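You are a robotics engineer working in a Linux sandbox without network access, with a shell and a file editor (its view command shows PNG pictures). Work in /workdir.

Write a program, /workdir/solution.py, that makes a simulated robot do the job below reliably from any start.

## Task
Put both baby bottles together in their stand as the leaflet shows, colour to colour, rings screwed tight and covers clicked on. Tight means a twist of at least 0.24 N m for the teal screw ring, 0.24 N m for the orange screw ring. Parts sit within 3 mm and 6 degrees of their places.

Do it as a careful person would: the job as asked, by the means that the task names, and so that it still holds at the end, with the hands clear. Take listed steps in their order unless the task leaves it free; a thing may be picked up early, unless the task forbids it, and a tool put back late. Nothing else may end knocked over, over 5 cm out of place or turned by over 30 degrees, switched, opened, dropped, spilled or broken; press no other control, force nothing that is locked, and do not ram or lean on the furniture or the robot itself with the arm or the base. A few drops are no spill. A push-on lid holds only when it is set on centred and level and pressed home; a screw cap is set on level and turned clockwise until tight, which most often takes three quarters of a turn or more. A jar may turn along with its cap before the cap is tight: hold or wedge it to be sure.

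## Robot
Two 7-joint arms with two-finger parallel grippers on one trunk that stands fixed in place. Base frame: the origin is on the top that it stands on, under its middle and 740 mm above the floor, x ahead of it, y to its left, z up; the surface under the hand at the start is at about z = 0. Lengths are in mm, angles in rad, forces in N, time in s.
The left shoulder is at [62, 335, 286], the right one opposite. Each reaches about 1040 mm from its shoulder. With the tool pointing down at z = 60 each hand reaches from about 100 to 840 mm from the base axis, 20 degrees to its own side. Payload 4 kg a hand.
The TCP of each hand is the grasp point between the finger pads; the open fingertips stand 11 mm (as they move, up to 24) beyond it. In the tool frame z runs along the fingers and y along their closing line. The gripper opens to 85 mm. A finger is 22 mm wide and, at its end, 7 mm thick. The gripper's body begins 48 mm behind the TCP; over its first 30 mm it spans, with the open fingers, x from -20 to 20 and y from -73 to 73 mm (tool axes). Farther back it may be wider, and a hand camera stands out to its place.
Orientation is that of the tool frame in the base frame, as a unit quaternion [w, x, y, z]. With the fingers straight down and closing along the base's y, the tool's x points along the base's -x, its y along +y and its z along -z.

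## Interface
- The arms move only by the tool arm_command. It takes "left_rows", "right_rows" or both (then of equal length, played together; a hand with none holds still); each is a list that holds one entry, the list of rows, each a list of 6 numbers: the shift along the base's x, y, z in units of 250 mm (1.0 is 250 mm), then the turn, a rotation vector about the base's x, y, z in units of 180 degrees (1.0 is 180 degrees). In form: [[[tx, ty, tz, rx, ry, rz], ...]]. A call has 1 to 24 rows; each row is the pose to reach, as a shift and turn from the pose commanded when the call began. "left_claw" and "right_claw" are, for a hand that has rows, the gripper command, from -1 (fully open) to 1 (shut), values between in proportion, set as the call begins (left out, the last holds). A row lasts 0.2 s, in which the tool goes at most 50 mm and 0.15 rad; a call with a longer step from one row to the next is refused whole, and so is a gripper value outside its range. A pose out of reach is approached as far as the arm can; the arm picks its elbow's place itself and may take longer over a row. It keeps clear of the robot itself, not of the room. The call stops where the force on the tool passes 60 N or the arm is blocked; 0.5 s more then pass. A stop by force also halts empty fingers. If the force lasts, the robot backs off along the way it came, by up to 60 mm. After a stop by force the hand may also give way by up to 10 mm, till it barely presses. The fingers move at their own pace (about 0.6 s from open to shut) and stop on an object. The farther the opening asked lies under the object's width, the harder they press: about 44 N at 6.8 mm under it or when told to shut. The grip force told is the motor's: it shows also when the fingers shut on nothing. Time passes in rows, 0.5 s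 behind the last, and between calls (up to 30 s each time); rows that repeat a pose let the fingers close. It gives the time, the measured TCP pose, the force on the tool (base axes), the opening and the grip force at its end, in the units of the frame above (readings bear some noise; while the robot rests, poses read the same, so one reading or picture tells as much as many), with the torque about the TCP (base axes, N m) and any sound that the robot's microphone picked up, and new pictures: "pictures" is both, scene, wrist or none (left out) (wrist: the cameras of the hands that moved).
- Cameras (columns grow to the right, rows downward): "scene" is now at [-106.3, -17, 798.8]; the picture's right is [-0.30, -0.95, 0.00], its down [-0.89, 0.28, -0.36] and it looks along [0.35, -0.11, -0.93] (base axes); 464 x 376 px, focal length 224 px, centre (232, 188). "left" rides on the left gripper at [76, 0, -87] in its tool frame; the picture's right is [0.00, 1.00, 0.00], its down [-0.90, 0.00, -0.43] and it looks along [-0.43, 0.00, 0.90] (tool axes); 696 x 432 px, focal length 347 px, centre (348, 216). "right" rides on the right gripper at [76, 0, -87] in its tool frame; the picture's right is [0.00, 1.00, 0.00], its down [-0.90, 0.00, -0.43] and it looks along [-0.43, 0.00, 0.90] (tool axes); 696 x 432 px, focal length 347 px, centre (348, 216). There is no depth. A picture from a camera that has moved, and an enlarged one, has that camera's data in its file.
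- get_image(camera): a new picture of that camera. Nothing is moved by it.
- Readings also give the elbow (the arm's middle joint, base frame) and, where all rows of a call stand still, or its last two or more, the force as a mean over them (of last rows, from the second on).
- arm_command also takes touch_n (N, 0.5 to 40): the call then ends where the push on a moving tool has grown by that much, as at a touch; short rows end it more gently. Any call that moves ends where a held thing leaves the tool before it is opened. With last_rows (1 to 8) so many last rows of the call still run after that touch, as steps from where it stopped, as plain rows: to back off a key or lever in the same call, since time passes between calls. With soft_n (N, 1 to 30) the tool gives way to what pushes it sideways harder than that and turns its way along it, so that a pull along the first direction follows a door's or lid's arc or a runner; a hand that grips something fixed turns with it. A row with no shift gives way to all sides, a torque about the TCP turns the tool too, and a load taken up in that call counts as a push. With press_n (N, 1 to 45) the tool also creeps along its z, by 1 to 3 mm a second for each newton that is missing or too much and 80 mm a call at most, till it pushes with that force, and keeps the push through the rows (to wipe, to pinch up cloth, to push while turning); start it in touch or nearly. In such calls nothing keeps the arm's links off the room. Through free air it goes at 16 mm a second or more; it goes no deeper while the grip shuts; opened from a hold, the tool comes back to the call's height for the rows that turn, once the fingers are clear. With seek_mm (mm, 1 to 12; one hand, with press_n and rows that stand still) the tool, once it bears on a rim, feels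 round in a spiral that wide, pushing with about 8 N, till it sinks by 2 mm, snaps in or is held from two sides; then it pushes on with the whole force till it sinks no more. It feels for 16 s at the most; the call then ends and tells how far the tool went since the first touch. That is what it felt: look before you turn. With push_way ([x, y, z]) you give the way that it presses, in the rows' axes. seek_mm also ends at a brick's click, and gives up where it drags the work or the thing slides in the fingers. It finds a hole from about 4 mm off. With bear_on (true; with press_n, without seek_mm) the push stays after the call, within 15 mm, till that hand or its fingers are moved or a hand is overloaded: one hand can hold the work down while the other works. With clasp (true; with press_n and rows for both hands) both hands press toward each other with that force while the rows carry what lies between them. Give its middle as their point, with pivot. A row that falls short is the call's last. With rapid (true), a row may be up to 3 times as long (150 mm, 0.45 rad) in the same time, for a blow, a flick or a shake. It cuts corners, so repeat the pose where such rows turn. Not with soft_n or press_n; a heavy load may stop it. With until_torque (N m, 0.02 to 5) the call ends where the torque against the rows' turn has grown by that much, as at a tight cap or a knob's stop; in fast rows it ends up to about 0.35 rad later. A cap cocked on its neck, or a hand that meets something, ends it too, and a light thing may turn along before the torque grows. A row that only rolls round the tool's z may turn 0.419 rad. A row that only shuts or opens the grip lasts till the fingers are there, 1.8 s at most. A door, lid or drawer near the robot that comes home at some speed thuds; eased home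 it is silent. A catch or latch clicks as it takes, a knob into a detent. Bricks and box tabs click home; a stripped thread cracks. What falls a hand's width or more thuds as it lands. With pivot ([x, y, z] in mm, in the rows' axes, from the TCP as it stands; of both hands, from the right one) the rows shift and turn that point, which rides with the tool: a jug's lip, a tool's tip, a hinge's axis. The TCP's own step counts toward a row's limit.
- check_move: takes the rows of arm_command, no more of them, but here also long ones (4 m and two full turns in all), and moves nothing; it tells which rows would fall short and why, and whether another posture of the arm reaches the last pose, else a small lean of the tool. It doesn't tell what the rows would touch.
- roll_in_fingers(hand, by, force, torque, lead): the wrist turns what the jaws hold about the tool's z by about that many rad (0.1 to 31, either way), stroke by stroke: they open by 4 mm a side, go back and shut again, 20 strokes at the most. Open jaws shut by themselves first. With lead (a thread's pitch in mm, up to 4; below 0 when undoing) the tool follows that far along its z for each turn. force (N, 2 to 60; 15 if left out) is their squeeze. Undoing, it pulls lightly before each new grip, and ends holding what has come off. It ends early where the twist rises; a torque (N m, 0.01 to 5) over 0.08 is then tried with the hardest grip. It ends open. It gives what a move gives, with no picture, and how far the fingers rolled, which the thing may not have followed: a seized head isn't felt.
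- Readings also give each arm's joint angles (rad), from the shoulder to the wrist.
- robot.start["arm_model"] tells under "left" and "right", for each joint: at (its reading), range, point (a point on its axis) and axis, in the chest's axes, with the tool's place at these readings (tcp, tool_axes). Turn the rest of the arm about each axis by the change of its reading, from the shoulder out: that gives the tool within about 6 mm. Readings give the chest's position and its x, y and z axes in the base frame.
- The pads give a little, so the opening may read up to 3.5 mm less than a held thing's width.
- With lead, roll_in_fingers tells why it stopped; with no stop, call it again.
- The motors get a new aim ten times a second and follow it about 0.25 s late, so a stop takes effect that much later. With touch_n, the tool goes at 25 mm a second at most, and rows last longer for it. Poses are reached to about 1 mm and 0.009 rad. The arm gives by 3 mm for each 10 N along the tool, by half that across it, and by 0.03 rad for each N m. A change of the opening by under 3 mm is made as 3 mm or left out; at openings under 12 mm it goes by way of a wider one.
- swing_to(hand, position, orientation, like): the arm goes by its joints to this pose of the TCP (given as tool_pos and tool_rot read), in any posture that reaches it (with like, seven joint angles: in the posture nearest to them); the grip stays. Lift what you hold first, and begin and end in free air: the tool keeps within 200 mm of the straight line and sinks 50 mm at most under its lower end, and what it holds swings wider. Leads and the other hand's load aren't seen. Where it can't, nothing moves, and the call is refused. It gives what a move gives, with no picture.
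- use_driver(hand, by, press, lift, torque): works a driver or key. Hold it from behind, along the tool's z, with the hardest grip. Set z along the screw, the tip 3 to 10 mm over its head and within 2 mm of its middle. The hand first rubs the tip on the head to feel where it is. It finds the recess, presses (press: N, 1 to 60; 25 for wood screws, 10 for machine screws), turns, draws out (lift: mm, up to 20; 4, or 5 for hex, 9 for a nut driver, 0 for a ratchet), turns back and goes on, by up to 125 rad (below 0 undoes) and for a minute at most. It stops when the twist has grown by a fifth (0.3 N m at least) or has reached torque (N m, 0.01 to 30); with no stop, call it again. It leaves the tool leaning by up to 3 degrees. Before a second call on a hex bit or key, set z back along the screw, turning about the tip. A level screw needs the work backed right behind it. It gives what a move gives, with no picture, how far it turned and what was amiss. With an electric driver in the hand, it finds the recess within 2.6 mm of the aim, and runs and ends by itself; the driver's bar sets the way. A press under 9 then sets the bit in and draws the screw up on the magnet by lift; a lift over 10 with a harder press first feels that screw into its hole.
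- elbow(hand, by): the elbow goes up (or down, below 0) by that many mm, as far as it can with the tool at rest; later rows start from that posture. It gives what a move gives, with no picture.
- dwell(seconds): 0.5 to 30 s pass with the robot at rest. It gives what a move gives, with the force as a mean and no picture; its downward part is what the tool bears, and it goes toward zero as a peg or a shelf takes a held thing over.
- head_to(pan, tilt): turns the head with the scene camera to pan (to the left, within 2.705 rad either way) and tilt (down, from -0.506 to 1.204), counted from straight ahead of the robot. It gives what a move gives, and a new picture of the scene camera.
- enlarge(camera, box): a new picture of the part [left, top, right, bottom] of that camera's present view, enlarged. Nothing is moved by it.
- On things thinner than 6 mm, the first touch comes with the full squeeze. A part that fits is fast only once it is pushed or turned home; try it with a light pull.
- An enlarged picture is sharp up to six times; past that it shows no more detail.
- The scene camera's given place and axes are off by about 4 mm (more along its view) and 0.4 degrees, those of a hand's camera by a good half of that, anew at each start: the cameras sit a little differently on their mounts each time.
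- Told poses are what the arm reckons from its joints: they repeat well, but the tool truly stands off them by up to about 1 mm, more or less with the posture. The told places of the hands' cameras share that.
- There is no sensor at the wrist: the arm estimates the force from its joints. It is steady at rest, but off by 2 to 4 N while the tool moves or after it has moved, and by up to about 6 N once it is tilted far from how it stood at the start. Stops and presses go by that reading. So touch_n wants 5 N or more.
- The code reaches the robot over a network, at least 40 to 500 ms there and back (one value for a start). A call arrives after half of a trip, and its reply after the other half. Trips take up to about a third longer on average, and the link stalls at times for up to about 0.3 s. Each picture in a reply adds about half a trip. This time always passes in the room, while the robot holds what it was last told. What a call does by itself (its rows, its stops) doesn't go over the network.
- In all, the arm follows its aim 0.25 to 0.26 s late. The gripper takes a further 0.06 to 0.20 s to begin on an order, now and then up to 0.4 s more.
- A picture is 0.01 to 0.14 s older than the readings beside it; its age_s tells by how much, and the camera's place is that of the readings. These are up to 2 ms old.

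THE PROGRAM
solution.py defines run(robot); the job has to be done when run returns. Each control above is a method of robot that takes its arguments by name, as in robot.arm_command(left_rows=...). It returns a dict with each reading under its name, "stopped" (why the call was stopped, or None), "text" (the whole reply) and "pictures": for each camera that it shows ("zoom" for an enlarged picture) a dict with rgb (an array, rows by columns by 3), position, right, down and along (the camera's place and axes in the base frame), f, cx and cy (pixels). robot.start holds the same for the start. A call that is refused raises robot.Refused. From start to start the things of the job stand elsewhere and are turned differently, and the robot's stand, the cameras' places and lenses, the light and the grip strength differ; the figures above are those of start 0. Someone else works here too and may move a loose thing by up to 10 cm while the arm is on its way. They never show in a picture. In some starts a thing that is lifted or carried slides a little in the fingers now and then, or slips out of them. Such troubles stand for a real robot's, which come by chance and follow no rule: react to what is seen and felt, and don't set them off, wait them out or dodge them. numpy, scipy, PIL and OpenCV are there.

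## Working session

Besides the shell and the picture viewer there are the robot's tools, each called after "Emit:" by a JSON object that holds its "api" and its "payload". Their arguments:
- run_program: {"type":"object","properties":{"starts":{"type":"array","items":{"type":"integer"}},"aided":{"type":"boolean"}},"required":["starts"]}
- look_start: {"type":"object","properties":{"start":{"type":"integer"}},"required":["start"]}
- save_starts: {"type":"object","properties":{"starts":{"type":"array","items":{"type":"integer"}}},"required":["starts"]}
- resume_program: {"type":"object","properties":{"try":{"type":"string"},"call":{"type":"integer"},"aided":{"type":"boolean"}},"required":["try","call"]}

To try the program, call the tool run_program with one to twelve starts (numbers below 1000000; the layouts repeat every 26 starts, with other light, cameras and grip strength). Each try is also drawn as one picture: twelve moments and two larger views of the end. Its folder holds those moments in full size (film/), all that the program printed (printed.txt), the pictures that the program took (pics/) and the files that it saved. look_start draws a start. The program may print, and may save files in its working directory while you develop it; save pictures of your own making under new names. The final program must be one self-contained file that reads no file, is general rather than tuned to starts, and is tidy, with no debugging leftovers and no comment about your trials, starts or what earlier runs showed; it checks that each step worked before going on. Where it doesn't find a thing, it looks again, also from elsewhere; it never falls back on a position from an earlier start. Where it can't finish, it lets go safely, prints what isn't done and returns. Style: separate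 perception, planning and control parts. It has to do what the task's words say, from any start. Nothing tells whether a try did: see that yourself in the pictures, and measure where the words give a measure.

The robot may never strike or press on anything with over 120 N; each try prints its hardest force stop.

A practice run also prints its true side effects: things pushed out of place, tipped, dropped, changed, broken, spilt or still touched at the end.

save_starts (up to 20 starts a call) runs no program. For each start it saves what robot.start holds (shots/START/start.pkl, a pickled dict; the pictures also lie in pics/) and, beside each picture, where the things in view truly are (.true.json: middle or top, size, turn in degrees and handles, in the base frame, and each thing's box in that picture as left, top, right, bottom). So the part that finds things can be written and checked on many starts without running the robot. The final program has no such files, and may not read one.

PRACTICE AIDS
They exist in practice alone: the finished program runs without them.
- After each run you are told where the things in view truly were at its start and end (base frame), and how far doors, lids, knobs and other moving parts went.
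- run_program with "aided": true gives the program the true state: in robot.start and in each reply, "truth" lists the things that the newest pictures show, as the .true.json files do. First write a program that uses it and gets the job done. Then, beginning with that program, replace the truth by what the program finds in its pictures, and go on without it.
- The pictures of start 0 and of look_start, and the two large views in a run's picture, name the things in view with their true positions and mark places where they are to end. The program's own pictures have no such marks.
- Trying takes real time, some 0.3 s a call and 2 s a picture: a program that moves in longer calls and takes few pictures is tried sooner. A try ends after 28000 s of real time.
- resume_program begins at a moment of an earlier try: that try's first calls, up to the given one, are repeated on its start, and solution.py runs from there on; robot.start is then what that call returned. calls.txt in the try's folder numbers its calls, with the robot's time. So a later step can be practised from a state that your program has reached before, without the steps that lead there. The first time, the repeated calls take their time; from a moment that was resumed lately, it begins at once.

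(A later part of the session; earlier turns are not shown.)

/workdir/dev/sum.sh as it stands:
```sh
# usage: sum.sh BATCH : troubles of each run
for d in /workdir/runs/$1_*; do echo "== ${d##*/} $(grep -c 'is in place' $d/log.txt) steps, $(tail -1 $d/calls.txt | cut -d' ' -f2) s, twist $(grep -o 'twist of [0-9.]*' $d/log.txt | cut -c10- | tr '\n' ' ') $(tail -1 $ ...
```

Emit:
{"api": "run_program", "payload": {"starts": [104,106,108,109,110,111,113,115,124,125,105,107], "aided": true}}

```text
start 104: the program ran to its end; ended at 1013 s after 643 calls; force stops 0; side effects: none; picture: runs/031_start104/film.png
truly, at the start (base frame, mm): bottle stand middle [215.0, -200.0, 17.0], turned -90.0 degrees; teal star bottle middle [375.0, -69.0, 53.0], turned -165.0 degrees; vent tube middle [166.0, 222.0, 12.0], turned -155.0 degrees; bottle teat middle [138.0, 22.0, 18.0], turned 102.0 degrees; orange star bottle middle [362.0, -223.0, 53.0], turned 35.0 degrees; bottle teat middle [179.0, -70.0, 18.0], turned 166.0 degrees; teal screw ring middle [211.0, 26.0, 10.0], turned -94.0 degrees; teal bottle cover middle [409.0, 153.0, 24.0], turned 97.0 degrees; orange screw ring middle [275.0, -365.0, 10.0], turned -11.0 degrees; orange bottle cover middle [80.0, -182.0, 24.0], turned 133.0 degrees; bottle leaflet middle [539.0, -225.0, 133.0], turned -93.0 degrees; tube holder middle [275.0, 160.0, 33.0], turned 180.0 degrees
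truly, at the end (base frame, mm): bottle stand middle [215.0, -201.0, 17.0], turned -90.0 degrees; teal star bottle middle [216.0, -154.0, 61.0], turned 41.0 degrees; orange star bottle middle [215.0, -250.0, 61.0], turned -102.0 degrees; teal screw ring middle [216.0, -154.0, 111.0], turned -54.0 degrees; teal bottle cover middle [216.0, -154.0, 133.0], turned 29.0 degrees; orange screw ring middle [215.0, -250.0, 111.0], turned 48.0 degrees; orange bottle cover middle [215.0, -250.0, 133.0], turned 158.0 degrees
Both bottles are put together.

start 106: the program ran to its end; ended at 1417 s after 969 calls; force stops 0; side effects: none; picture: runs/031_start106/film.png
truly, at the start (base frame, mm): bottle stand middle [521.0, -63.0, 17.0], turned 108.0 degrees; teal star bottle middle [126.0, 122.0, 53.0], turned -77.0 degrees; vent tube middle [388.0, -7.0, 12.0], turned -89.0 degrees; bottle teat middle [373.0, -72.0, 18.0], turned -142.0 degrees; orange star bottle middle [888.0, -208.0, 53.0], turned -97.0 degrees; vent tube middle [709.0, -199.0, 12.0], turned 132.0 degrees; bottle teat middle [614.0, -240.0, 18.0], turned 19.0 degrees; teal screw ring middle [232.0, -123.0, 10.0], turned -41.0 degrees; teal bottle cover middle [435.0, -223.0, 24.0], turned -60.0 degrees; orange screw ring middle [823.0, 53.0, 10.0], turned 83.0 degrees; orange bottle cover middle [682.0, 16.0, 24.0], turned 120.0 degrees; bottle leaflet middle [600.0, 200.0, 133.0], turned 1.0 degrees; tube holder middle [140.0, -25.0, 33.0], turned -90.0 degrees
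truly, at the end (base frame, mm): bottle stand middle [522.0, -63.0, 17.0], turned 107.0 degrees; teal star bottle middle [536.0, -110.0, 61.0], turned 57.0 degrees; vent tube middle [536.0, -110.0, 74.0], turned 63.0 degrees; bottle teat middle [509.0, -17.0, 133.0], turned 141.0 degrees; orange star bottle middle [509.0, -17.0, 61.0], turned -154.0 degrees; vent tube middle [509.0, -17.0, 74.0], turned 31.0 degrees; bottle teat middle [536.0, -110.0, 133.0], turned -74.0 degrees; teal screw ring middle [536.0, -110.0, 111.0], turned 27.0 degrees; teal bottle cover middle [536.0, -110.0, 133.0], turned -71.0 degrees; orange screw ring middle [509.0, -17.0, 111.0], turned -126.0 degrees; orange bottle cover middle [509.0, -17.0, 134.0], turned 111.0 degrees
Both bottles are put together.

start 108: the program ran to its end; ended at 375 s after 207 calls; force stops 0; side effects: none; picture: runs/031_start108/film.png
truly, at the start (base frame, mm): bottle stand middle [637.0, -194.0, 17.0], turned 116.0 degrees; teal star bottle middle [359.0, 77.0, 53.0], turned 103.0 degrees; vent tube middle [445.0, -208.0, 12.0], turned 20.0 degrees; bottle teat middle [435.0, -82.0, 18.0], turned 166.0 degrees; orange star bottle middle [493.0, 90.0, 53.0], turned -128.0 degrees; vent tube middle [842.0, -84.0, 12.0], turned 98.0 degrees; bottle teat middle [712.0, 32.0, 18.0], turned -64.0 degrees; teal screw ring middle [131.0, 4.0, 10.0], turned -109.0 degrees; teal bottle cover middle [335.0, -274.0, 24.0], turned -166.0 degrees; orange screw ring middle [817.0, 131.0, 10.0], turned 59.0 degrees; orange bottle cover middle [616.0, 44.0, 24.0], turned 165.0 degrees; bottle leaflet middle [678.0, 288.0, 133.0], turned -2.0 degrees; tube holder middle [240.0, -25.0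, 33.0], turned -90.0 degrees
truly, at the end (base frame, mm): bottle stand middle [637.0, -194.0, 17.0], turned 116.0 degrees; teal star bottle middle [658.0, -236.0, 61.0], turned 71.0 degrees; bottle teat middle [658.0, -236.0, 134.0], turned 94.0 degrees; orange star bottle middle [616.0, -151.0, 61.0], turned -135.0 degrees; vent tube middle [615.0, -151.0, 75.0], turned 57.0 degrees; bottle teat middle [654.0, -87.0, 11.0], turned -33.0 degrees; teal screw ring middle [131.0, 4.0, 10.0], turned -109.0 degrees; teal bottle cover middle [335.0, -274.0, 24.0], turned -166.0 degrees; orange screw ring middle [817.0, 131.0, 10.0], turned 59.0 degrees; orange bottle cover middle [616.0, 44.0, 24.0], turned 165.0 degrees
Not done: the teat of the orange bottle, the ring of the teal bottle,

start 109: the program ran to its end; ended at 900 s after 533 calls; force stops 0; side effects: none; picture: runs/031_start109/film.png
truly, at the start (base frame, mm): bottle stand middle [478.0, -176.0, 17.0], turned -88.0 degrees; teal star bottle middle [39.0, -170.0, 53.0], turned 36.0 degrees; vent tube middle [177.0, -147.0, 12.0], turned 134.0 degrees; bottle teat middle [597.0, -249.0, 18.0], turned 63.0 degrees; orange star bottle middle [675.0, -5.0, 53.0], turned 174.0 degrees; vent tube middle [668.0, -133.0, 12.0], turned 78.0 degrees; bottle teat middle [788.0, -250.0, 18.0], turned -164.0 degrees; teal screw ring middle [283.0, 80.0, 10.0], turned -11.0 degrees; teal bottle cover middle [323.0, -63.0, 24.0], turned -82.0 degrees; orange screw ring middle [677.0, 94.0, 10.0], turned -115.0 degrees; orange bottle cover middle [558.0, 21.0, 24.0], turned -56.0 degrees; bottle leaflet middle [573.0, 275.0, 133.0], turned 2.0 degrees; tube holder middle [140.0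, -25.0, 33.0], turned -90.0 degrees
truly, at the end (base frame, mm): bottle stand middle [479.0, -176.0, 17.0], turned -88.0 degrees; teal star bottle middle [477.0, -129.0, 61.0], turned -30.0 degrees; vent tube middle [477.0, -130.0, 74.0], turned -43.0 degrees; orange star bottle middle [481.0, -224.0, 61.0], turned 12.0 degrees; teal screw ring middle [477.0, -129.0, 111.0], turned -6.0 degrees; teal bottle cover middle [477.0, -129.0, 133.0], turned -123.0 degrees; orange screw ring middle [481.0, -224.0, 111.0], turned -52.0 degrees; orange bottle cover middle [481.0, -224.0, 133.0], turned -55.0 degrees
Both bottles are put together.

start 110: the program ran to its end; ended at 837 s after 537 calls; force stops 0; side effects: none; picture: runs/031_start110/film.png
truly, at the start (base frame, mm): bottle stand middle [508.0, 135.0, 17.0], turned -23.0 degrees; teal star bottle middle [577.0, -8.0, 53.0], turned -97.0 degrees; vent tube middle [900.0, -75.0, 12.0], turned 59.0 degrees; bottle teat middle [297.0, 206.0, 18.0], turned 25.0 degrees; orange star bottle middle [355.0, 35.0, 53.0], turned -46.0 degrees; vent tube middle [37.0, -104.0, 12.0], turned 79.0 degrees; bottle teat middle [297.0, -122.0, 18.0], turned 34.0 degrees; teal screw ring middle [694.0, 186.0, 10.0], turned 176.0 degrees; teal bottle cover middle [720.0, 80.0, 24.0], turned 141.0 degrees; orange screw ring middle [494.0, -37.0, 10.0], turned -18.0 degrees; orange bottle cover middle [252.0, 98.0, 24.0], turned -79.0 degrees; bottle leaflet middle [602.0, -275.0, 133.0], turned -174.0 degrees; tube holder middle [140.0, 25.0, 33.0], turned 90.0 degrees
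truly, at the end (base frame, mm): bottle stand middle [509.0, 135.0, 17.0], turned -23.0 degrees; teal star bottle middle [466.0, 154.0, 61.0], turned -162.0 degrees; orange star bottle middle [554.0, 116.0, 61.0], turned -117.0 degrees; vent tube middle [465.0, 153.0, 74.0], turned 20.0 degrees; teal screw ring middle [466.0, 154.0, 111.0], turned -155.0 degrees; teal bottle cover middle [466.0, 154.0, 133.0], turned 106.0 degrees; orange screw ring middle [554.0, 116.0, 111.0], turned 125.0 degrees; orange bottle cover middle [554.0, 116.0, 133.0], turned 22.0 degrees
Both bottles are put together.

start 111: the program ran to its end; ended at 899 s after 536 calls; force stops 0; side effects: none; picture: runs/031_start111/film.png
truly, at the start (base frame, mm): bottle stand middle [439.0, -32.0, 17.0], turned -157.0 degrees; teal star bottle middle [789.0, 152.0, 53.0], turned -63.0 degrees; vent tube middle [997.0, 84.0, 12.0], turned -99.0 degrees; bottle teat middle [519.0, 192.0, 18.0], turned 150.0 degrees; orange star bottle middle [210.0, -71.0, 53.0], turned -1.0 degrees; vent tube middle [109.0, 184.0, 12.0], turned 15.0 degrees; bottle teat middle [619.0, 102.0, 18.0], turned 140.0 degrees; teal screw ring middle [604.0, 245.0, 10.0], turned 20.0 degrees; teal bottle cover middle [656.0, -49.0, 24.0], turned 143.0 degrees; orange screw ring middle [431.0, 102.0, 10.0], turned 96.0 degrees; orange bottle cover middle [392.0, 215.0, 24.0], turned 117.0 degrees; bottle leaflet middle [475.0, -303.0, 133.0], turned -177.0 degrees
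truly, at the end (base frame, mm): bottle stand middle [439.0, -32.0, 17.0], turned -158.0 degrees; teal star bottle middle [483.0, -15.0, 61.0], turned -173.0 degrees; bottle teat middle [396.0, -51.0, 133.0], turned 8.0 degrees; orange star bottle middle [395.0, -51.0, 61.0], turned -78.0 degrees; bottle teat middle [482.0, -15.0, 133.0], turned 2.0 degrees; teal screw ring middle [483.0, -15.0, 111.0], turned 86.0 degrees; teal bottle cover middle [483.0, -15.0, 133.0], turned 154.0 degrees; orange screw ring middle [395.0, -51.0, 111.0], turned -173.0 degrees; orange bottle cover middle [395.0, -51.0, 133.0], turned 67.0 degrees
Both bottles are put together.

start 113: the program ran to its end; ended at 394 s after 239 calls; force stops 0; side effects: none; picture: runs/031_start113/film.png
truly, at the start (base frame, mm): bottle stand middle [651.0, -25.0, 17.0], turned 173.0 degrees; teal star bottle middle [871.0, 36.0, 53.0], turned -136.0 degrees; vent tube middle [627.0, 174.0, 12.0], turned -7.0 degrees; bottle teat middle [694.0, 109.0, 18.0], turned -52.0 degrees; orange star bottle middle [488.0, -80.0, 53.0], turned -136.0 degrees; vent tube middle [303.0, -56.0, 12.0], turned 78.0 degrees; bottle teat middle [225.0, -141.0, 18.0], turned -113.0 degrees; teal screw ring middle [749.0, 261.0, 10.0], turned 5.0 degrees; teal bottle cover middle [786.0, 150.0, 24.0], turned 118.0 degrees; orange screw ring middle [338.0, 18.0, 10.0], turned -92.0 degrees; orange bottle cover middle [486.0, 114.0, 24.0], turned -120.0 degrees; bottle leaflet middle [704.0, -252.0, 133.0], turned -175.0 degrees; tube holder middle [240.0, 25.0, 33.0], turned 90.0 degrees
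truly, at the end (base frame, mm): bottle stand middle [651.0, -25.0, 17.0], turned 173.0 degrees; teal star bottle middle [699.0, -31.0, 61.0], turned -179.0 degrees; vent tube middle [604.0, -18.0, 75.0], turned 49.0 degrees; bottle teat middle [699.0, -31.0, 134.0], turned -79.0 degrees; orange star bottle middle [604.0, -19.0, 61.0], turned -109.0 degrees; bottle teat middle [604.0, -18.0, 134.0], turned -51.0 degrees; teal screw ring middle [699.0, -31.0, 116.0], turned -45.0 degrees; teal bottle cover middle [786.0, 150.0, 24.0], turned 118.0 degrees; orange screw ring middle [338.0, 18.0, 10.0], turned -92.0 degrees; orange bottle cover middle [486.0, 114.0, 24.0], turned -120.0 degrees
Not done: the ring of the teal bottle, the ring of the orange bottle,

start 115: the program ran to its end; ended at 1095 s after 604 calls; force stops 0; side effects: none; picture: runs/031_start115/film.png
truly, at the start (base frame, mm): bottle stand middle [607.0, 7.0, 17.0], turned -175.0 degrees; teal star bottle middle [639.0, -132.0, 53.0], turned -97.0 degrees; vent tube middle [288.0, -206.0, 12.0], turned 45.0 degrees; bottle teat middle [453.0, 13.0, 18.0], turned -19.0 degrees; orange star bottle middle [723.0, 124.0, 53.0], turned 84.0 degrees; vent tube middle [810.0, -37.0, 12.0], turned 61.0 degrees; bottle teat middle [510.0, -200.0, 18.0], turned -2.0 degrees; teal screw ring middle [429.0, -115.0, 10.0], turned -42.0 degrees; teal bottle cover middle [356.0, 47.0, 24.0], turned 30.0 degrees; orange screw ring middle [710.0, -212.0, 10.0], turned 158.0 degrees; orange bottle cover middle [939.0, -221.0, 24.0], turned -1.0 degrees; bottle leaflet middle [699.0, 303.0, 133.0], turned 2.0 degrees; tube holder middle [240.0, -25.0, 33.0], turned -90.0 degrees
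truly, at the end (base frame, mm): bottle stand middle [608.0, 7.0, 17.0], turned -176.0 degrees; teal star bottle middle [657.0, 11.0, 61.0], turned 170.0 degrees; bottle teat middle [560.0, 5.0, 133.0], turned -58.0 degrees; orange star bottle middle [560.0, 5.0, 61.0], turned 6.0 degrees; vent tube middle [561.0, 5.0, 74.0], turned 28.0 degrees; teal screw ring middle [657.0, 11.0, 111.0], turned 42.0 degrees; teal bottle cover middle [657.0, 11.0, 133.0], turned -1.0 degrees; orange screw ring middle [560.0, 5.0, 111.0], turned -39.0 degrees; orange bottle cover middle [560.0, 5.0, 133.0], turned -9.0 degrees
Both bottles are put together.

start 124: the program ran to its end; ended at 1032 s after 617 calls; force stops 0; side effects: none; picture: runs/031_start124/film.png
truly, at the start (base frame, mm): bottle stand middle [412.0, 206.0, 17.0], turned 115.0 degrees; teal star bottle middle [467.0, 32.0, 53.0], turned -110.0 degrees; vent tube middle [648.0, -67.0, 12.0], turned 119.0 degrees; bottle teat middle [451.0, -50.0, 18.0], turned -130.0 degrees; orange star bottle middle [592.0, 185.0, 53.0], turned 43.0 degrees; vent tube middle [246.0, -72.0, 12.0], turned 105.0 degrees; bottle teat middle [169.0, -160.0, 18.0], turned -3.0 degrees; teal screw ring middle [707.0, 76.0, 10.0], turned -168.0 degrees; teal bottle cover middle [974.0, -35.0, 24.0], turned 131.0 degrees; orange screw ring middle [367.0, 37.0, 10.0], turned -72.0 degrees; orange bottle cover middle [110.0, 173.0, 24.0], turned 60.0 degrees; bottle leaflet middle [454.0, -277.0, 133.0], turned 173.0 degrees; tube holder middle [140.0, 25.0, 33.0], turned 90.0 degrees
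truly, at the end (base frame, mm): bottle stand middle [413.0, 204.0, 17.0], turned 115.0 degrees; teal star bottle middle [434.0, 162.0, 61.0], turned 147.0 degrees; orange star bottle middle [393.0, 247.0, 61.0], turned -54.0 degrees; teal bottle cover middle [434.0, 162.0, 134.0], turned -149.0 degrees; orange bottle cover middle [393.0, 247.0, 133.0], turned 52.0 degrees
Both bottles are put together.

start 125: the program ran to its end; ended at 1002 s after 584 calls; force stops 0; side effects: none; picture: runs/031_start125/film.png
truly, at the start (base frame, mm): bottle stand middle [335.0, 138.0, 17.0], turned 152.0 degrees; teal star bottle middle [470.0, 191.0, 53.0], turned 50.0 degrees; vent tube middle [584.0, 526.0, 12.0], turned 63.0 degrees; bottle teat middle [385.0, 280.0, 18.0], turned 86.0 degrees; orange star bottle middle [61.0, -201.0, 53.0], turned 63.0 degrees; vent tube middle [236.0, -97.0, 12.0], turned 136.0 degrees; bottle teat middle [205.0, 341.0, 18.0], turned -146.0 degrees; teal screw ring middle [452.0, 453.0, 10.0], turned -41.0 degrees; teal bottle cover middle [468.0, 590.0, 24.0], turned 163.0 degrees; orange screw ring middle [264.0, 296.0, 10.0], turned -168.0 degrees; orange bottle cover middle [123.0, 194.0, 24.0], turned -35.0 degrees; bottle leaflet middle [558.0, -16.0, 133.0], turned -129.0 degrees; tube holder middle [590.0, 414.0, 33.0], turned 135.0 degrees
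truly, at the end (base frame, mm): bottle stand middle [334.0, 138.0, 17.0], turned 152.0 degrees; teal star bottle middle [377.0, 114.0, 61.0], turned -67.0 degrees; vent tube middle [291.0, 161.0, 74.0], turned -158.0 degrees; orange star bottle middle [291.0, 161.0, 61.0], turned -87.0 degrees; bottle teat middle [292.0, 161.0, 133.0], turned 90.0 degrees; teal screw ring middle [377.0, 114.0, 111.0], turned -1.0 degrees; teal bottle cover middle [377.0, 114.0, 134.0], turned 80.0 degrees; orange screw ring middle [291.0, 161.0, 111.0], turned -107.0 degrees; orange bottle cover middle [291.0, 161.0, 133.0], turned -31.0 degrees
Both bottles are put together.

start 105: the program ran to its end; ended at 1040 s after 517 calls; force stops 0; side effects: none; picture: runs/031_start105/film.png
truly, at the start (base frame, mm): bottle stand middle [537.0, -3.0, 17.0], turned 51.0 degrees; teal star bottle middle [532.0, -211.0, 53.0], turned -102.0 degrees; vent tube middle [237.0, 113.0, 12.0], turned 14.0 degrees; bottle teat middle [347.0, -46.0, 18.0], turned 168.0 degrees; orange star bottle middle [824.0, -226.0, 53.0], turned -143.0 degrees; vent tube middle [670.0, -67.0, 12.0], turned 178.0 degrees; bottle teat middle [675.0, 95.0, 18.0], turned 153.0 degrees; teal screw ring middle [361.0, -146.0, 10.0], turned 141.0 degrees; teal bottle cover middle [355.0, 115.0, 24.0], turned 84.0 degrees; orange screw ring middle [771.0, -58.0, 10.0], turned -177.0 degrees; orange bottle cover middle [657.0, -254.0, 24.0], turned 56.0 degrees; bottle leaflet middle [533.0, 291.0, 133.0], turned 0.0 degrees; tube holder middle [240.0, -25.0, 33.0], turned -90.0 degrees
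truly, at the end (base frame, mm): bottle stand middle [538.0, -3.0, 17.0], turned 51.0 degrees; teal star bottle middle [509.0, -40.0, 61.0], turned 127.0 degrees; vent tube middle [508.0, -39.0, 74.0], turned -89.0 degrees; bottle teat middle [569.0, 34.0, 133.0], turned 45.0 degrees; orange star bottle middle [569.0, 35.0, 61.0], turned 105.0 degrees; bottle teat middle [508.0, -39.0, 133.0], turned -52.0 degrees; teal screw ring middle [509.0, -40.0, 111.0], turned -160.0 degrees; teal bottle cover middle [509.0, -40.0, 133.0], turned 50.0 degrees; orange screw ring middle [569.0, 35.0, 111.0], turned -101.0 degrees; orange bottle cover middle [569.0, 35.0, 134.0], turned 97.0 degrees
Both bottles are put together.

start 107: the program ran to its end; ended at 902 s after 602 calls; force stops 0; side effects: none; picture: runs/031_start107/film.png
truly, at the start (base frame, mm): bottle stand middle [610.0, -57.0, 17.0], turned 176.0 degrees; teal star bottle middle [482.0, -317.0, 53.0], turned 173.0 degrees; vent tube middle [337.0, -57.0, 12.0], turned 32.0 degrees; bottle teat middle [305.0, -182.0, 18.0], turned 45.0 degrees; orange star bottle middle [594.0, -171.0, 53.0], turned -109.0 degrees; vent tube middle [720.0, -227.0, 12.0], turned -31.0 degrees; bottle teat middle [821.0, -108.0, 18.0], turned -100.0 degrees; teal screw ring middle [493.0, -195.0, 10.0], turned -31.0 degrees; teal bottle cover middle [444.0, 32.0, 24.0], turned 173.0 degrees; orange screw ring middle [1001.0, -168.0, 10.0], turned 48.0 degrees; orange bottle cover middle [599.0, 51.0, 24.0], turned 17.0 degrees; bottle leaflet middle [721.0, 231.0, 133.0], turned 3.0 degrees; tube holder middle [240.0, -25.0, 33.0], turned -90.0 degrees
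truly, at the end (base frame, mm): bottle stand middle [611.0, -57.0, 17.0], turned 174.0 degrees; teal star bottle middle [659.0, -62.0, 61.0], turned 56.0 degrees; vent tube middle [563.0, -52.0, 74.0], turned -25.0 degrees; bottle teat middle [563.0, -52.0, 133.0], turned -57.0 degrees; orange star bottle middle [564.0, -52.0, 61.0], turned 145.0 degrees; vent tube middle [659.0, -63.0, 74.0], turned -29.0 degrees; bottle teat middle [659.0, -63.0, 133.0], turned -178.0 degrees; teal screw ring middle [659.0, -62.0, 111.0], turned 26.0 degrees; teal bottle cover middle [659.0, -62.0, 133.0], turned 161.0 degrees; orange screw ring middle [564.0, -52.0, 111.0], turned 153.0 degrees; orange bottle cover middle [564.0, -52.0, 133.0], turned -11.0 degrees
Both bottles are put together.
```

```bash
cd /workdir; sh dev/sum.sh 031 130 10; grep -A12 CRASH runs/031_start108/log.txt | head -16; grep -A12 CRASH runs/031_start113/log.txt | head -16
```

```text
== 031_start104 10 steps, 1012.9 s, twist 0.48 0.51  Both bottles are put together.
== 031_start105 10 steps, 1039.4 s, twist 0.47 0.79  Both bottles are put together.
== 031_start106 10 steps, 1416.8 s, twist 0.47 0.53  Both bottles are put together.
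1139 s: the orange ring took only -0.24 N m
== 031_start107 10 steps, 901.9 s, twist 0.62 0.58  Both bottles are put together.
835 s: the right hand fell short by 5 mm
== 031_start108 5 steps, 375.3 s, twist  Not done: the teat of the oran
350 s: the teat slipped out of the right hand
355 s: no way to take the teat
359 s: no way to take the teat
363 s: no way to take the teat
363 s: no way to take the teat
363 s: no way to take the teat
== 031_start109 10 steps, 899.7 s, twist 0.61 0.55  Both bottles are put together.
39 s: the left camera's views of the orange ring do not agree
== 031_start110 10 steps, 837.0 s, twist 0.45 0.67  Both bottles are put together.
== 031_start111 10 steps, 898.9 s, twist 0.73 0.47  Both bottles are put together.
203 s: the left hand fell short by 9 mm
== 031_start113 6 steps, 393.6 s, twist  Not done: the ring of the teal
386 s: no hand can come over the teal ring
388 s: no hand can come over the teal ring
390 s: no hand can come over the teal ring
390 s: no hand can come over the teal ring
390 s: no hand can come over the teal ring
390 s: no hand can come over the teal ring
== 031_start115 10 steps, 1095.3 s, twist 0.47 0.61  Both bottles are put together.
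== 031_start124 10 steps, 1031.6 s, twist 0.78 0.41  Both bottles are put together.
163 s: the vent slipped out of the left hand
826 s: the way to the teal cover is not clear
829 s: no way to take the teal cover
870 s: the way to the teal cover is not clear
== 031_start125 10 steps, 1001.5 s, twist 0.42 0.63  Both bottles are put together.
281 s: the teat slipped out of the left hand
```

```bash
cd /workdir; ls; ls src dev runs | head -120; wc src/*
```

```text
dev
pics
runs
shots
solution.py
src
start0
view
dev:
aid.py
aid_eyes.py
aid_survey.txt
body.py
build.sh
build_aid.py
c_old.py
camtruth.pkl
collect.py
common.py
crop.py
debug.py
ed.py
kin0.py
kin1.py
lib.py
lib0.py
list.py
log.sh
mont.py
offline.py
ortho.py
profile.py
sol_aided_020.py
src_029
stats.py
sum.sh
t.py
t_cal.py
t_camtruth.py
t_col.py
t_disc.py
t_far.py
t_fing.py
t_hand.py
t_plan.py
t_prof.py
t_scale.py
t_seed.py
t_show.py
t_slide.py
t_stack.py
t_star.py
t_stars.py
t_steady.py
t_swing.py
t_table.py
t_tmp.py
t_wrist.py
tr.py
truth.py
views.py

runs:
002_start1
004_start0
005_start0
006_start0
007_start0
008_start10
009_start10
010_start10
011_start10
012_start10
013_start10
014_start10
015_start10
016_start10
017_start10
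018_start10
019_start10
020_start1
020_start10
021_start1
022_start10
023_start3
023_start8
024_start20
024_start3
024_start8
025_start52
025_start53
025_start54
025_start55
025_start56
025_start57
025_start58
025_start59
025_start60
025_start61
025_start62
025_start63
026_start3
027_start3
028_start1
028_start10
028_start3
029_start104
029_start106
029_start108
029_start109
029_start110
029_start111
029_start112
029_start113
029_start115
029_start116
029_start124
029_start125
030_start104
030_start110
030_start124
031_start104
031_start105
031_start106
031_start107
031_start108
031_start109
031_start110
   104    433   3402 src/a_geometry.py
   186   1362   9477 src/b_shapes.py
   528   3705  30457 src/c_perception.py
   597   4220  33498 src/d_planning.py
   145    691   6432 src/e_control.py
   491   2356  23410 src/f_job.py
  2051  12767 106676 total
```

```bash
cd /workdir; cat src/a_geometry.py src/b_shapes.py
```

```text
"""Puts two baby bottles together in their stand.

The file has five parts: geometry and the shapes of the things, perception, planning, control, and the job.
Lengths are in mm, angles in rad, forces in N. A pose is a 4 x 4 matrix.
"""
from contextlib import contextmanager
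from dataclasses import dataclass, field, replace

import cv2
import numpy as np
from scipy import ndimage
from scipy.spatial.transform import Rotation

# ======================================================================================================================
# Geometry
# ======================================================================================================================

X, Y, Z = np.eye(3)
ORIGIN = np.zeros(3)


def unit(v):
    v = np.asarray(v, float)
    return v / np.maximum(np.linalg.norm(v, axis=-1, keepdims=True), 1e-12)


def rot_about(axis, angle):
    """Rotation matrices about one unit axis, for an angle or an array of angles."""
    x, y, z = axis
    k = np.array([[0, -z, y], [z, 0, -x], [-y, x, 0.0]])
    angle = np.asarray(angle, float)[..., None, None]
    return np.eye(3) + np.sin(angle) * k + (1 - np.cos(angle)) * (k @ k)


def rot_between(a, b):
    """The least rotation that takes one direction into another."""
    cross = np.cross(a, b)
    return rot_about(unit(cross), np.arctan2(np.linalg.norm(cross), a @ b))


def frame(pos=ORIGIN, rot=np.eye(3)):
    pos, rot = np.asarray(pos, float), np.asarray(rot, float)
    pose = np.zeros(np.broadcast_shapes(pos.shape[:-1], rot.shape[:-2]) + (4, 4))
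    pose[..., :3, :3], pose[..., :3, 3], pose[..., 3, 3] = rot, pos, 1
    return pose


def turn(axis, angle):
    return frame(ORIGIN, rot_about(axis, angle))


def moved(pose, shift):
    return frame(pose[..., :3, 3] + shift, pose[..., :3, :3])


def backed(tool, distance):
    """A tool pose drawn back along its fingers."""
    return moved(tool, -distance * tool[..., :3, 2])


def apply(pose, points):
    return points @ np.swapaxes(pose[..., :3, :3], -1, -2) + pose[..., None, :3, 3]


def along(pos, axis):
    """The pose with z along the axis and y level."""
    axis = unit(axis)
    side = unit(np.cross(Z, axis)) if abs(axis[2]) < 0.99999 else Y
    side = unit(side - axis * (side @ axis))
    return frame(pos, np.c_[np.cross(side, axis), side, axis])


def tilt_of(pose):
    return float(np.arccos(np.clip(pose[2, 2], -1, 1)))


def distance(a, b):
    return float(np.linalg.norm(a[:3, 3] - b[:3, 3]))


def circle(radius, height, x=0.0, y=0.0, count=48):
    angle = np.linspace(0, 2 * np.pi, count, endpoint=False)
    return np.c_[x + radius * np.cos(angle), y + radius * np.sin(angle), np.full(count, float(height))]


def lathe(*profile, x=0.0):
    """Points of a convex body of revolution, from pairs of radius and height."""
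    return np.concatenate([circle(radius, height, x) for radius, height in profile])


def box(xs, ys, zs):
    return np.array([(x, y, z) for x in xs for y in ys for z in zs], float)


DIRECTIONS = np.concatenate([circle(np.cos(e), np.sin(e), count=16) for e in np.radians([-68, -45, -20, 0, 20, 45, 68])]
                            + [[Z, -Z]])


def sleeve(centres, radii):
    """Convex pieces, each the hull of two balls that follow one another."""
    balls = np.array(centres)[:, None] + np.array(radii)[:, None, None] * DIRECTIONS
    return list(np.concatenate([balls[1:], balls[:-1]], axis=1))


# ======================================================================================================================
# The things. Each is a union of convex pieces, with its origin in the middle of its lower end and z along its axis.
# ======================================================================================================================

COLOURS = ("teal", "orange")
WELLS = {"teal": -48.0, "orange": 48.0}  # along the stand's x, which points to its rounder end
ORDER = ("bottle", "vent", "teat", "ring", "cover")

TABLE = (1300, 830)
PLATE = np.concatenate([circle(r, h, x, y) for h in (0, 6) for r, x, s in ((20, -70, 22), (40, 50, 2)) for y in (s, -s)])
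SHAPES = {
    "table": [box((-1, 1), (-1, 1), (0,)) * (*TABLE, 0) / 2],
    "stand": [PLATE] + [lathe((32.5, 6), (32.5, 34), x=x) for x in WELLS.values()],
    "bottle": [lathe((23, 0), (25.5, 3), (26.7, 12), (26.7, 78), (26, 84.5), (20, 90.3)), lathe((20.2, 90.3), (20.2, 106.3))],
    "vent": [lathe((3.5, 0.6), (3.5, 70)), lathe((3.5, 70), (14.5, 85.5), (16, 88.5), (16, 91.5)),
             lathe((19.2, 91.5), (19.2, 94)), lathe((8.5, 94), (8.5, 103), (7, 106))],
    "teat": [lathe((19.2, 0), (19.2, 2.5)), lathe((14.8, 2.5), (14.8, 8.5), (13, 14.5), (6, 20)),
             lathe((5.2, 20), (5.7, 31), (5.3, 33.3), (3, 35.7))],
    "ring": [lathe((26.3, 0), (26.2, 8.5)), lathe((23.9, 8.5), (23.9, 18.4), (22, 20.4))],
    "cover": [lathe((26.4, 0), (26, 15), (25.4, 25), (24.1, 30), (20, 40.8), (13.7, 45.2), (4, 47))],
    "holder": [lathe((30, 0), (30, 5)), lathe((8, 5), (8, 66))],
    "leaflet": [np.r_[box((-210, 210), (-96, 96), (0,)), box((-210, 210), (38,), (265,))]],
}


@dataclass(frozen=True)
class Fitting:
    """How a kind of part is gripped and where it goes."""
    seat: float  # height of its origin above the table when it is set on
    entry: float  # how far it is lowered into or over what lies under it
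    grip_at: float  # height on the part of the lowest point of the fingers
    width: float  # its width there
    squeeze: float  # the opening asked to hold it
    leans: tuple  # angles between the fingers and its axis, the best first
    depth: float = 5  # how far inside the pads' edges its axis runs


UPRIGHT_LEANS = (0, 0.3, -0.3, 0.6, -0.6, 0.8, 0.95, 1.1)
FITTINGS = {
    "bottle": Fitting(7, 28, 91.5, 40.4, 35, UPRIGHT_LEANS),
    "vent": Fitting(21, 94, 79.5, 38.4, 33, (-0.7, -0.9, -0.5, -1.1, 1.2, 1.4, -0.3), 10),
    "teat": Fitting(115, 13, 3.5, 29.6, 24, UPRIGHT_LEANS),
    "ring": Fitting(106, 46, 1.5, 53, 47, UPRIGHT_LEANS),
    "cover": Fitting(109.5, 43, 2.5, 53.4, 49.5, UPRIGHT_LEANS),
    "holder": Fitting(0, 0, 30, 16, 11, UPRIGHT_LEANS),
}
RESTS = {  # the tilts at which a kind of thing lies still, the usual one first
    "bottle": (0, 1.57), "vent": (1.4,), "teat": (0, 1.97), "ring": (0, 1.75, np.pi), "cover": (0, 1.62, np.pi),
    "stand": (0,), "holder": (0,),
}
SOFT = ("teat", "cover")
RING_TIGHT = 100.4  # height of a ring that is screwed home
RING_LEDGE = 8.5
RIM = 113.3  # height of a bottle's rim in the stand
UNKNOWN = 30.0**2 * np.eye(2)


@dataclass(eq=False)
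class Thing:
    kind: str
    pose: np.ndarray
    colour: str = None
    well: str = None  # the colour of the well in which it is mounted
    done: bool = False  # whether it is mounted for good
    home: np.ndarray = None  # where it stood before it was slid aside
    doubt: np.ndarray = field(default_factory=lambda: UNKNOWN)  # the covariance of its place on the table

    def pieces(self):
        return [apply(self.pose, piece) for piece in SHAPES[self.kind]]

    def middle(self):
        return apply(self.pose, np.concatenate(SHAPES[self.kind]).mean(axis=0)[None])[0]

    def __str__(self):
        return f"{self.colour} {self.kind}" if self.colour else self.kind


def resting(kind, pose):
    """The nearest pose in which a thing lies still on the table, with its middle over the same place."""
    tilt = min(RESTS[kind], key=lambda rest: abs(rest - tilt_of(pose)))
    axis = (turn(Z, np.arctan2(pose[1, 2], pose[0, 2])) @ turn(Y, tilt))[:3, 2]
    thing = Thing(kind, frame(ORIGIN, rot_between(pose[:3, 2], axis) @ pose[:3, :3]))
    x, y, _ = Thing(kind, pose).middle() - thing.middle()
    return moved(thing.pose, (x, y, -np.concatenate(thing.pieces())[:, 2].min()))


class World:
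    """What is known of the table: its things, and its edges that may have a wall."""

    def __init__(self):
        self.table, self.things = None, []
        self.edges = []  # (outward normal, offset, may have a wall)
        self.upset = False  # whether anything may have been tipped over
        self.lost = [Thing(kind, frame(500 * X), None if kind in ("vent", "teat", "holder") else colour)
                     for kind in FITTINGS for colour in COLOURS] + [Thing("stand", frame(500 * X))]

    def all(self, kind):
        return [thing for thing in self.things if thing.kind == kind]

    def loose(self, kind, colour):
        return [thing for thing in self.all(kind) if not thing.well and thing.colour in (None, colour)]

    def mounted(self, well):
        """What a well holds, from the bottle up."""
        return sorted((thing for thing in self.things if well and thing.well == well), key=lambda thing: ORDER.index(thing.kind))

    def missing(self):
        return [thing for thing in self.lost if thing.kind != "holder" and not thing.well]

    def open_steps(self):
        done = {(thing.kind, thing.well) for thing in self.things + self.lost if thing.done}
        return [(kind, well) for kind in ORDER for well in COLOURS if (kind, well) not in done]

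    def lose(self, thing):
        """Notes that a thing is not where it was. The stand takes along what it holds."""
        gone = [thing] + [other for other in self.things if other.well and thing.kind == "stand"]
        self.things, self.lost = [other for other in self.things if other not in gone], self.lost + gone
        thing.well, thing.done = None, False

    def regain(self, thing, pose):
        back = [other for other in self.lost if other is thing or (other.well and thing.kind == "stand")]
        self.things, self.lost = self.things + back, [other for other in self.lost if other not in back]
        thing.doubt = UNKNOWN
        self.move(thing, pose @ turn(Z, np.pi * (thing.kind == "stand" and pose[:3, 0] @ thing.pose[:3, 0] < 0)))

    def well_place(self, well):
        return apply(self.all("stand")[0].pose, WELLS[well] * X[None])[0]

    def move(self, thing, pose):
        """Notes a loose thing's new pose. What the stand holds goes along if the wells have left it."""
        thing.pose = pose
        for well in COLOURS if thing.kind == "stand" else ():
            stack = self.mounted(well)
            if stack and np.linalg.norm((stack[0].pose[:3, 3] - self.well_place(well))[:2]) > 4:
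                stack[0].doubt = thing.doubt
                self.shift_stack(well, self.well_place(well) - stack[0].pose[:3, 3])

    def shift_stack(self, well, shift):
        for thing in self.mounted(well):
            thing.pose = moved(thing.pose, shift * (1, 1, 0))

    def follow_stacks(self):
        """Keeps the stand under its two bottles."""
        if all(map(self.mounted, COLOURS)):
            teal, orange = (self.mounted(colour)[0].pose[:3, 3] * (1, 1, 0) for colour in COLOURS)
            self.all("stand")[0].pose = frame((teal + orange) / 2, rot_about(Z, np.arctan2(*(orange - teal)[1::-1])))

    def seat(self, kind, well):
        """The pose at which a part is set on."""
        stack = self.mounted(well)
        x, y, _ = stack[0].pose[:3, 3] if stack else self.well_place(well)
        return frame([x, y, FITTINGS[kind].seat])


def finger_tip(width):
    """How far the fingertips stand beyond the TCP."""
    return 24.3 - 57.15 * (1 - np.sqrt(1 - (width / 114.3 - 0.1) ** 2))


def gripper_pieces(width):
    """The hand in the tool frame, as groups of balls (x, y, z, radius)."""
    tip, half = finger_tip(width), width / 2
    crank = 0.58 - np.arcsin((half - 5.7) / 57.15)
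    pivot = np.array([half + 7.5, tip - 44.5])
    heel, knuckle = pivot + (18, -6.5), np.array([30.6 + 31.7 * np.cos(crank), -83.5 + 31.7 * np.sin(crank)])
    pad = [(x, half + y, tip - z, r) for x in (-7, 7) for y, z, r in ((3.6, 4, 3.6), (4, 13, 4), (5, 23, 5), (6, 33, 6))]
    links = [(x, *(a + t * (b - a)), 9) for x in (-6, 6)
             for a, b, steps in ((heel, knuckle, (0, 0.5, 1)), (pivot, np.array([13.2, -77.5]), (0, 0.4))) for t in steps]
    body = [(0, 16, -68, 20), (0, -16, -68, 20), (0, 0, -105, 39), (0, 0, -140, 40), (0, 0, -195, 46), (0, 0, -250, 48),
            (-42, 0, -90, 16), (-42, 0, -114, 16), (81, 0, -99, 25), (60, 20, -146, 29), (60, -20, -146, 29)]
    mirror = np.array([1, -1, 1, 1])
    return [np.array(pad), pad * mirror, np.array(links), links * mirror, np.array(body, float)]


def finger_pieces(width):
    """Convex pieces in the tool frame that cover the fingers."""
    tip, half = finger_tip(width), width / 2
    pads = [box((-11, 11), (side * half, side * (half + 6.5)), (tip - 37.5, tip)) for side in (1, -1)]
    backs = [box((-8, 8), (side * (half + 6.5), side * (half + 13)), (tip - 45, tip - 9)) for side in (1, -1)]
    links = [balls[:, None, :3] + 13 * DIRECTIONS[::3] for balls in gripper_pieces(width)[2:4]]
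    return pads + backs + [link.reshape(-1, 3) for link in links]


MAST_PIECES = sleeve([(0, 0, 0), (10, 0, 100), (-85, 0, 440)], [55, 60, 28])
```

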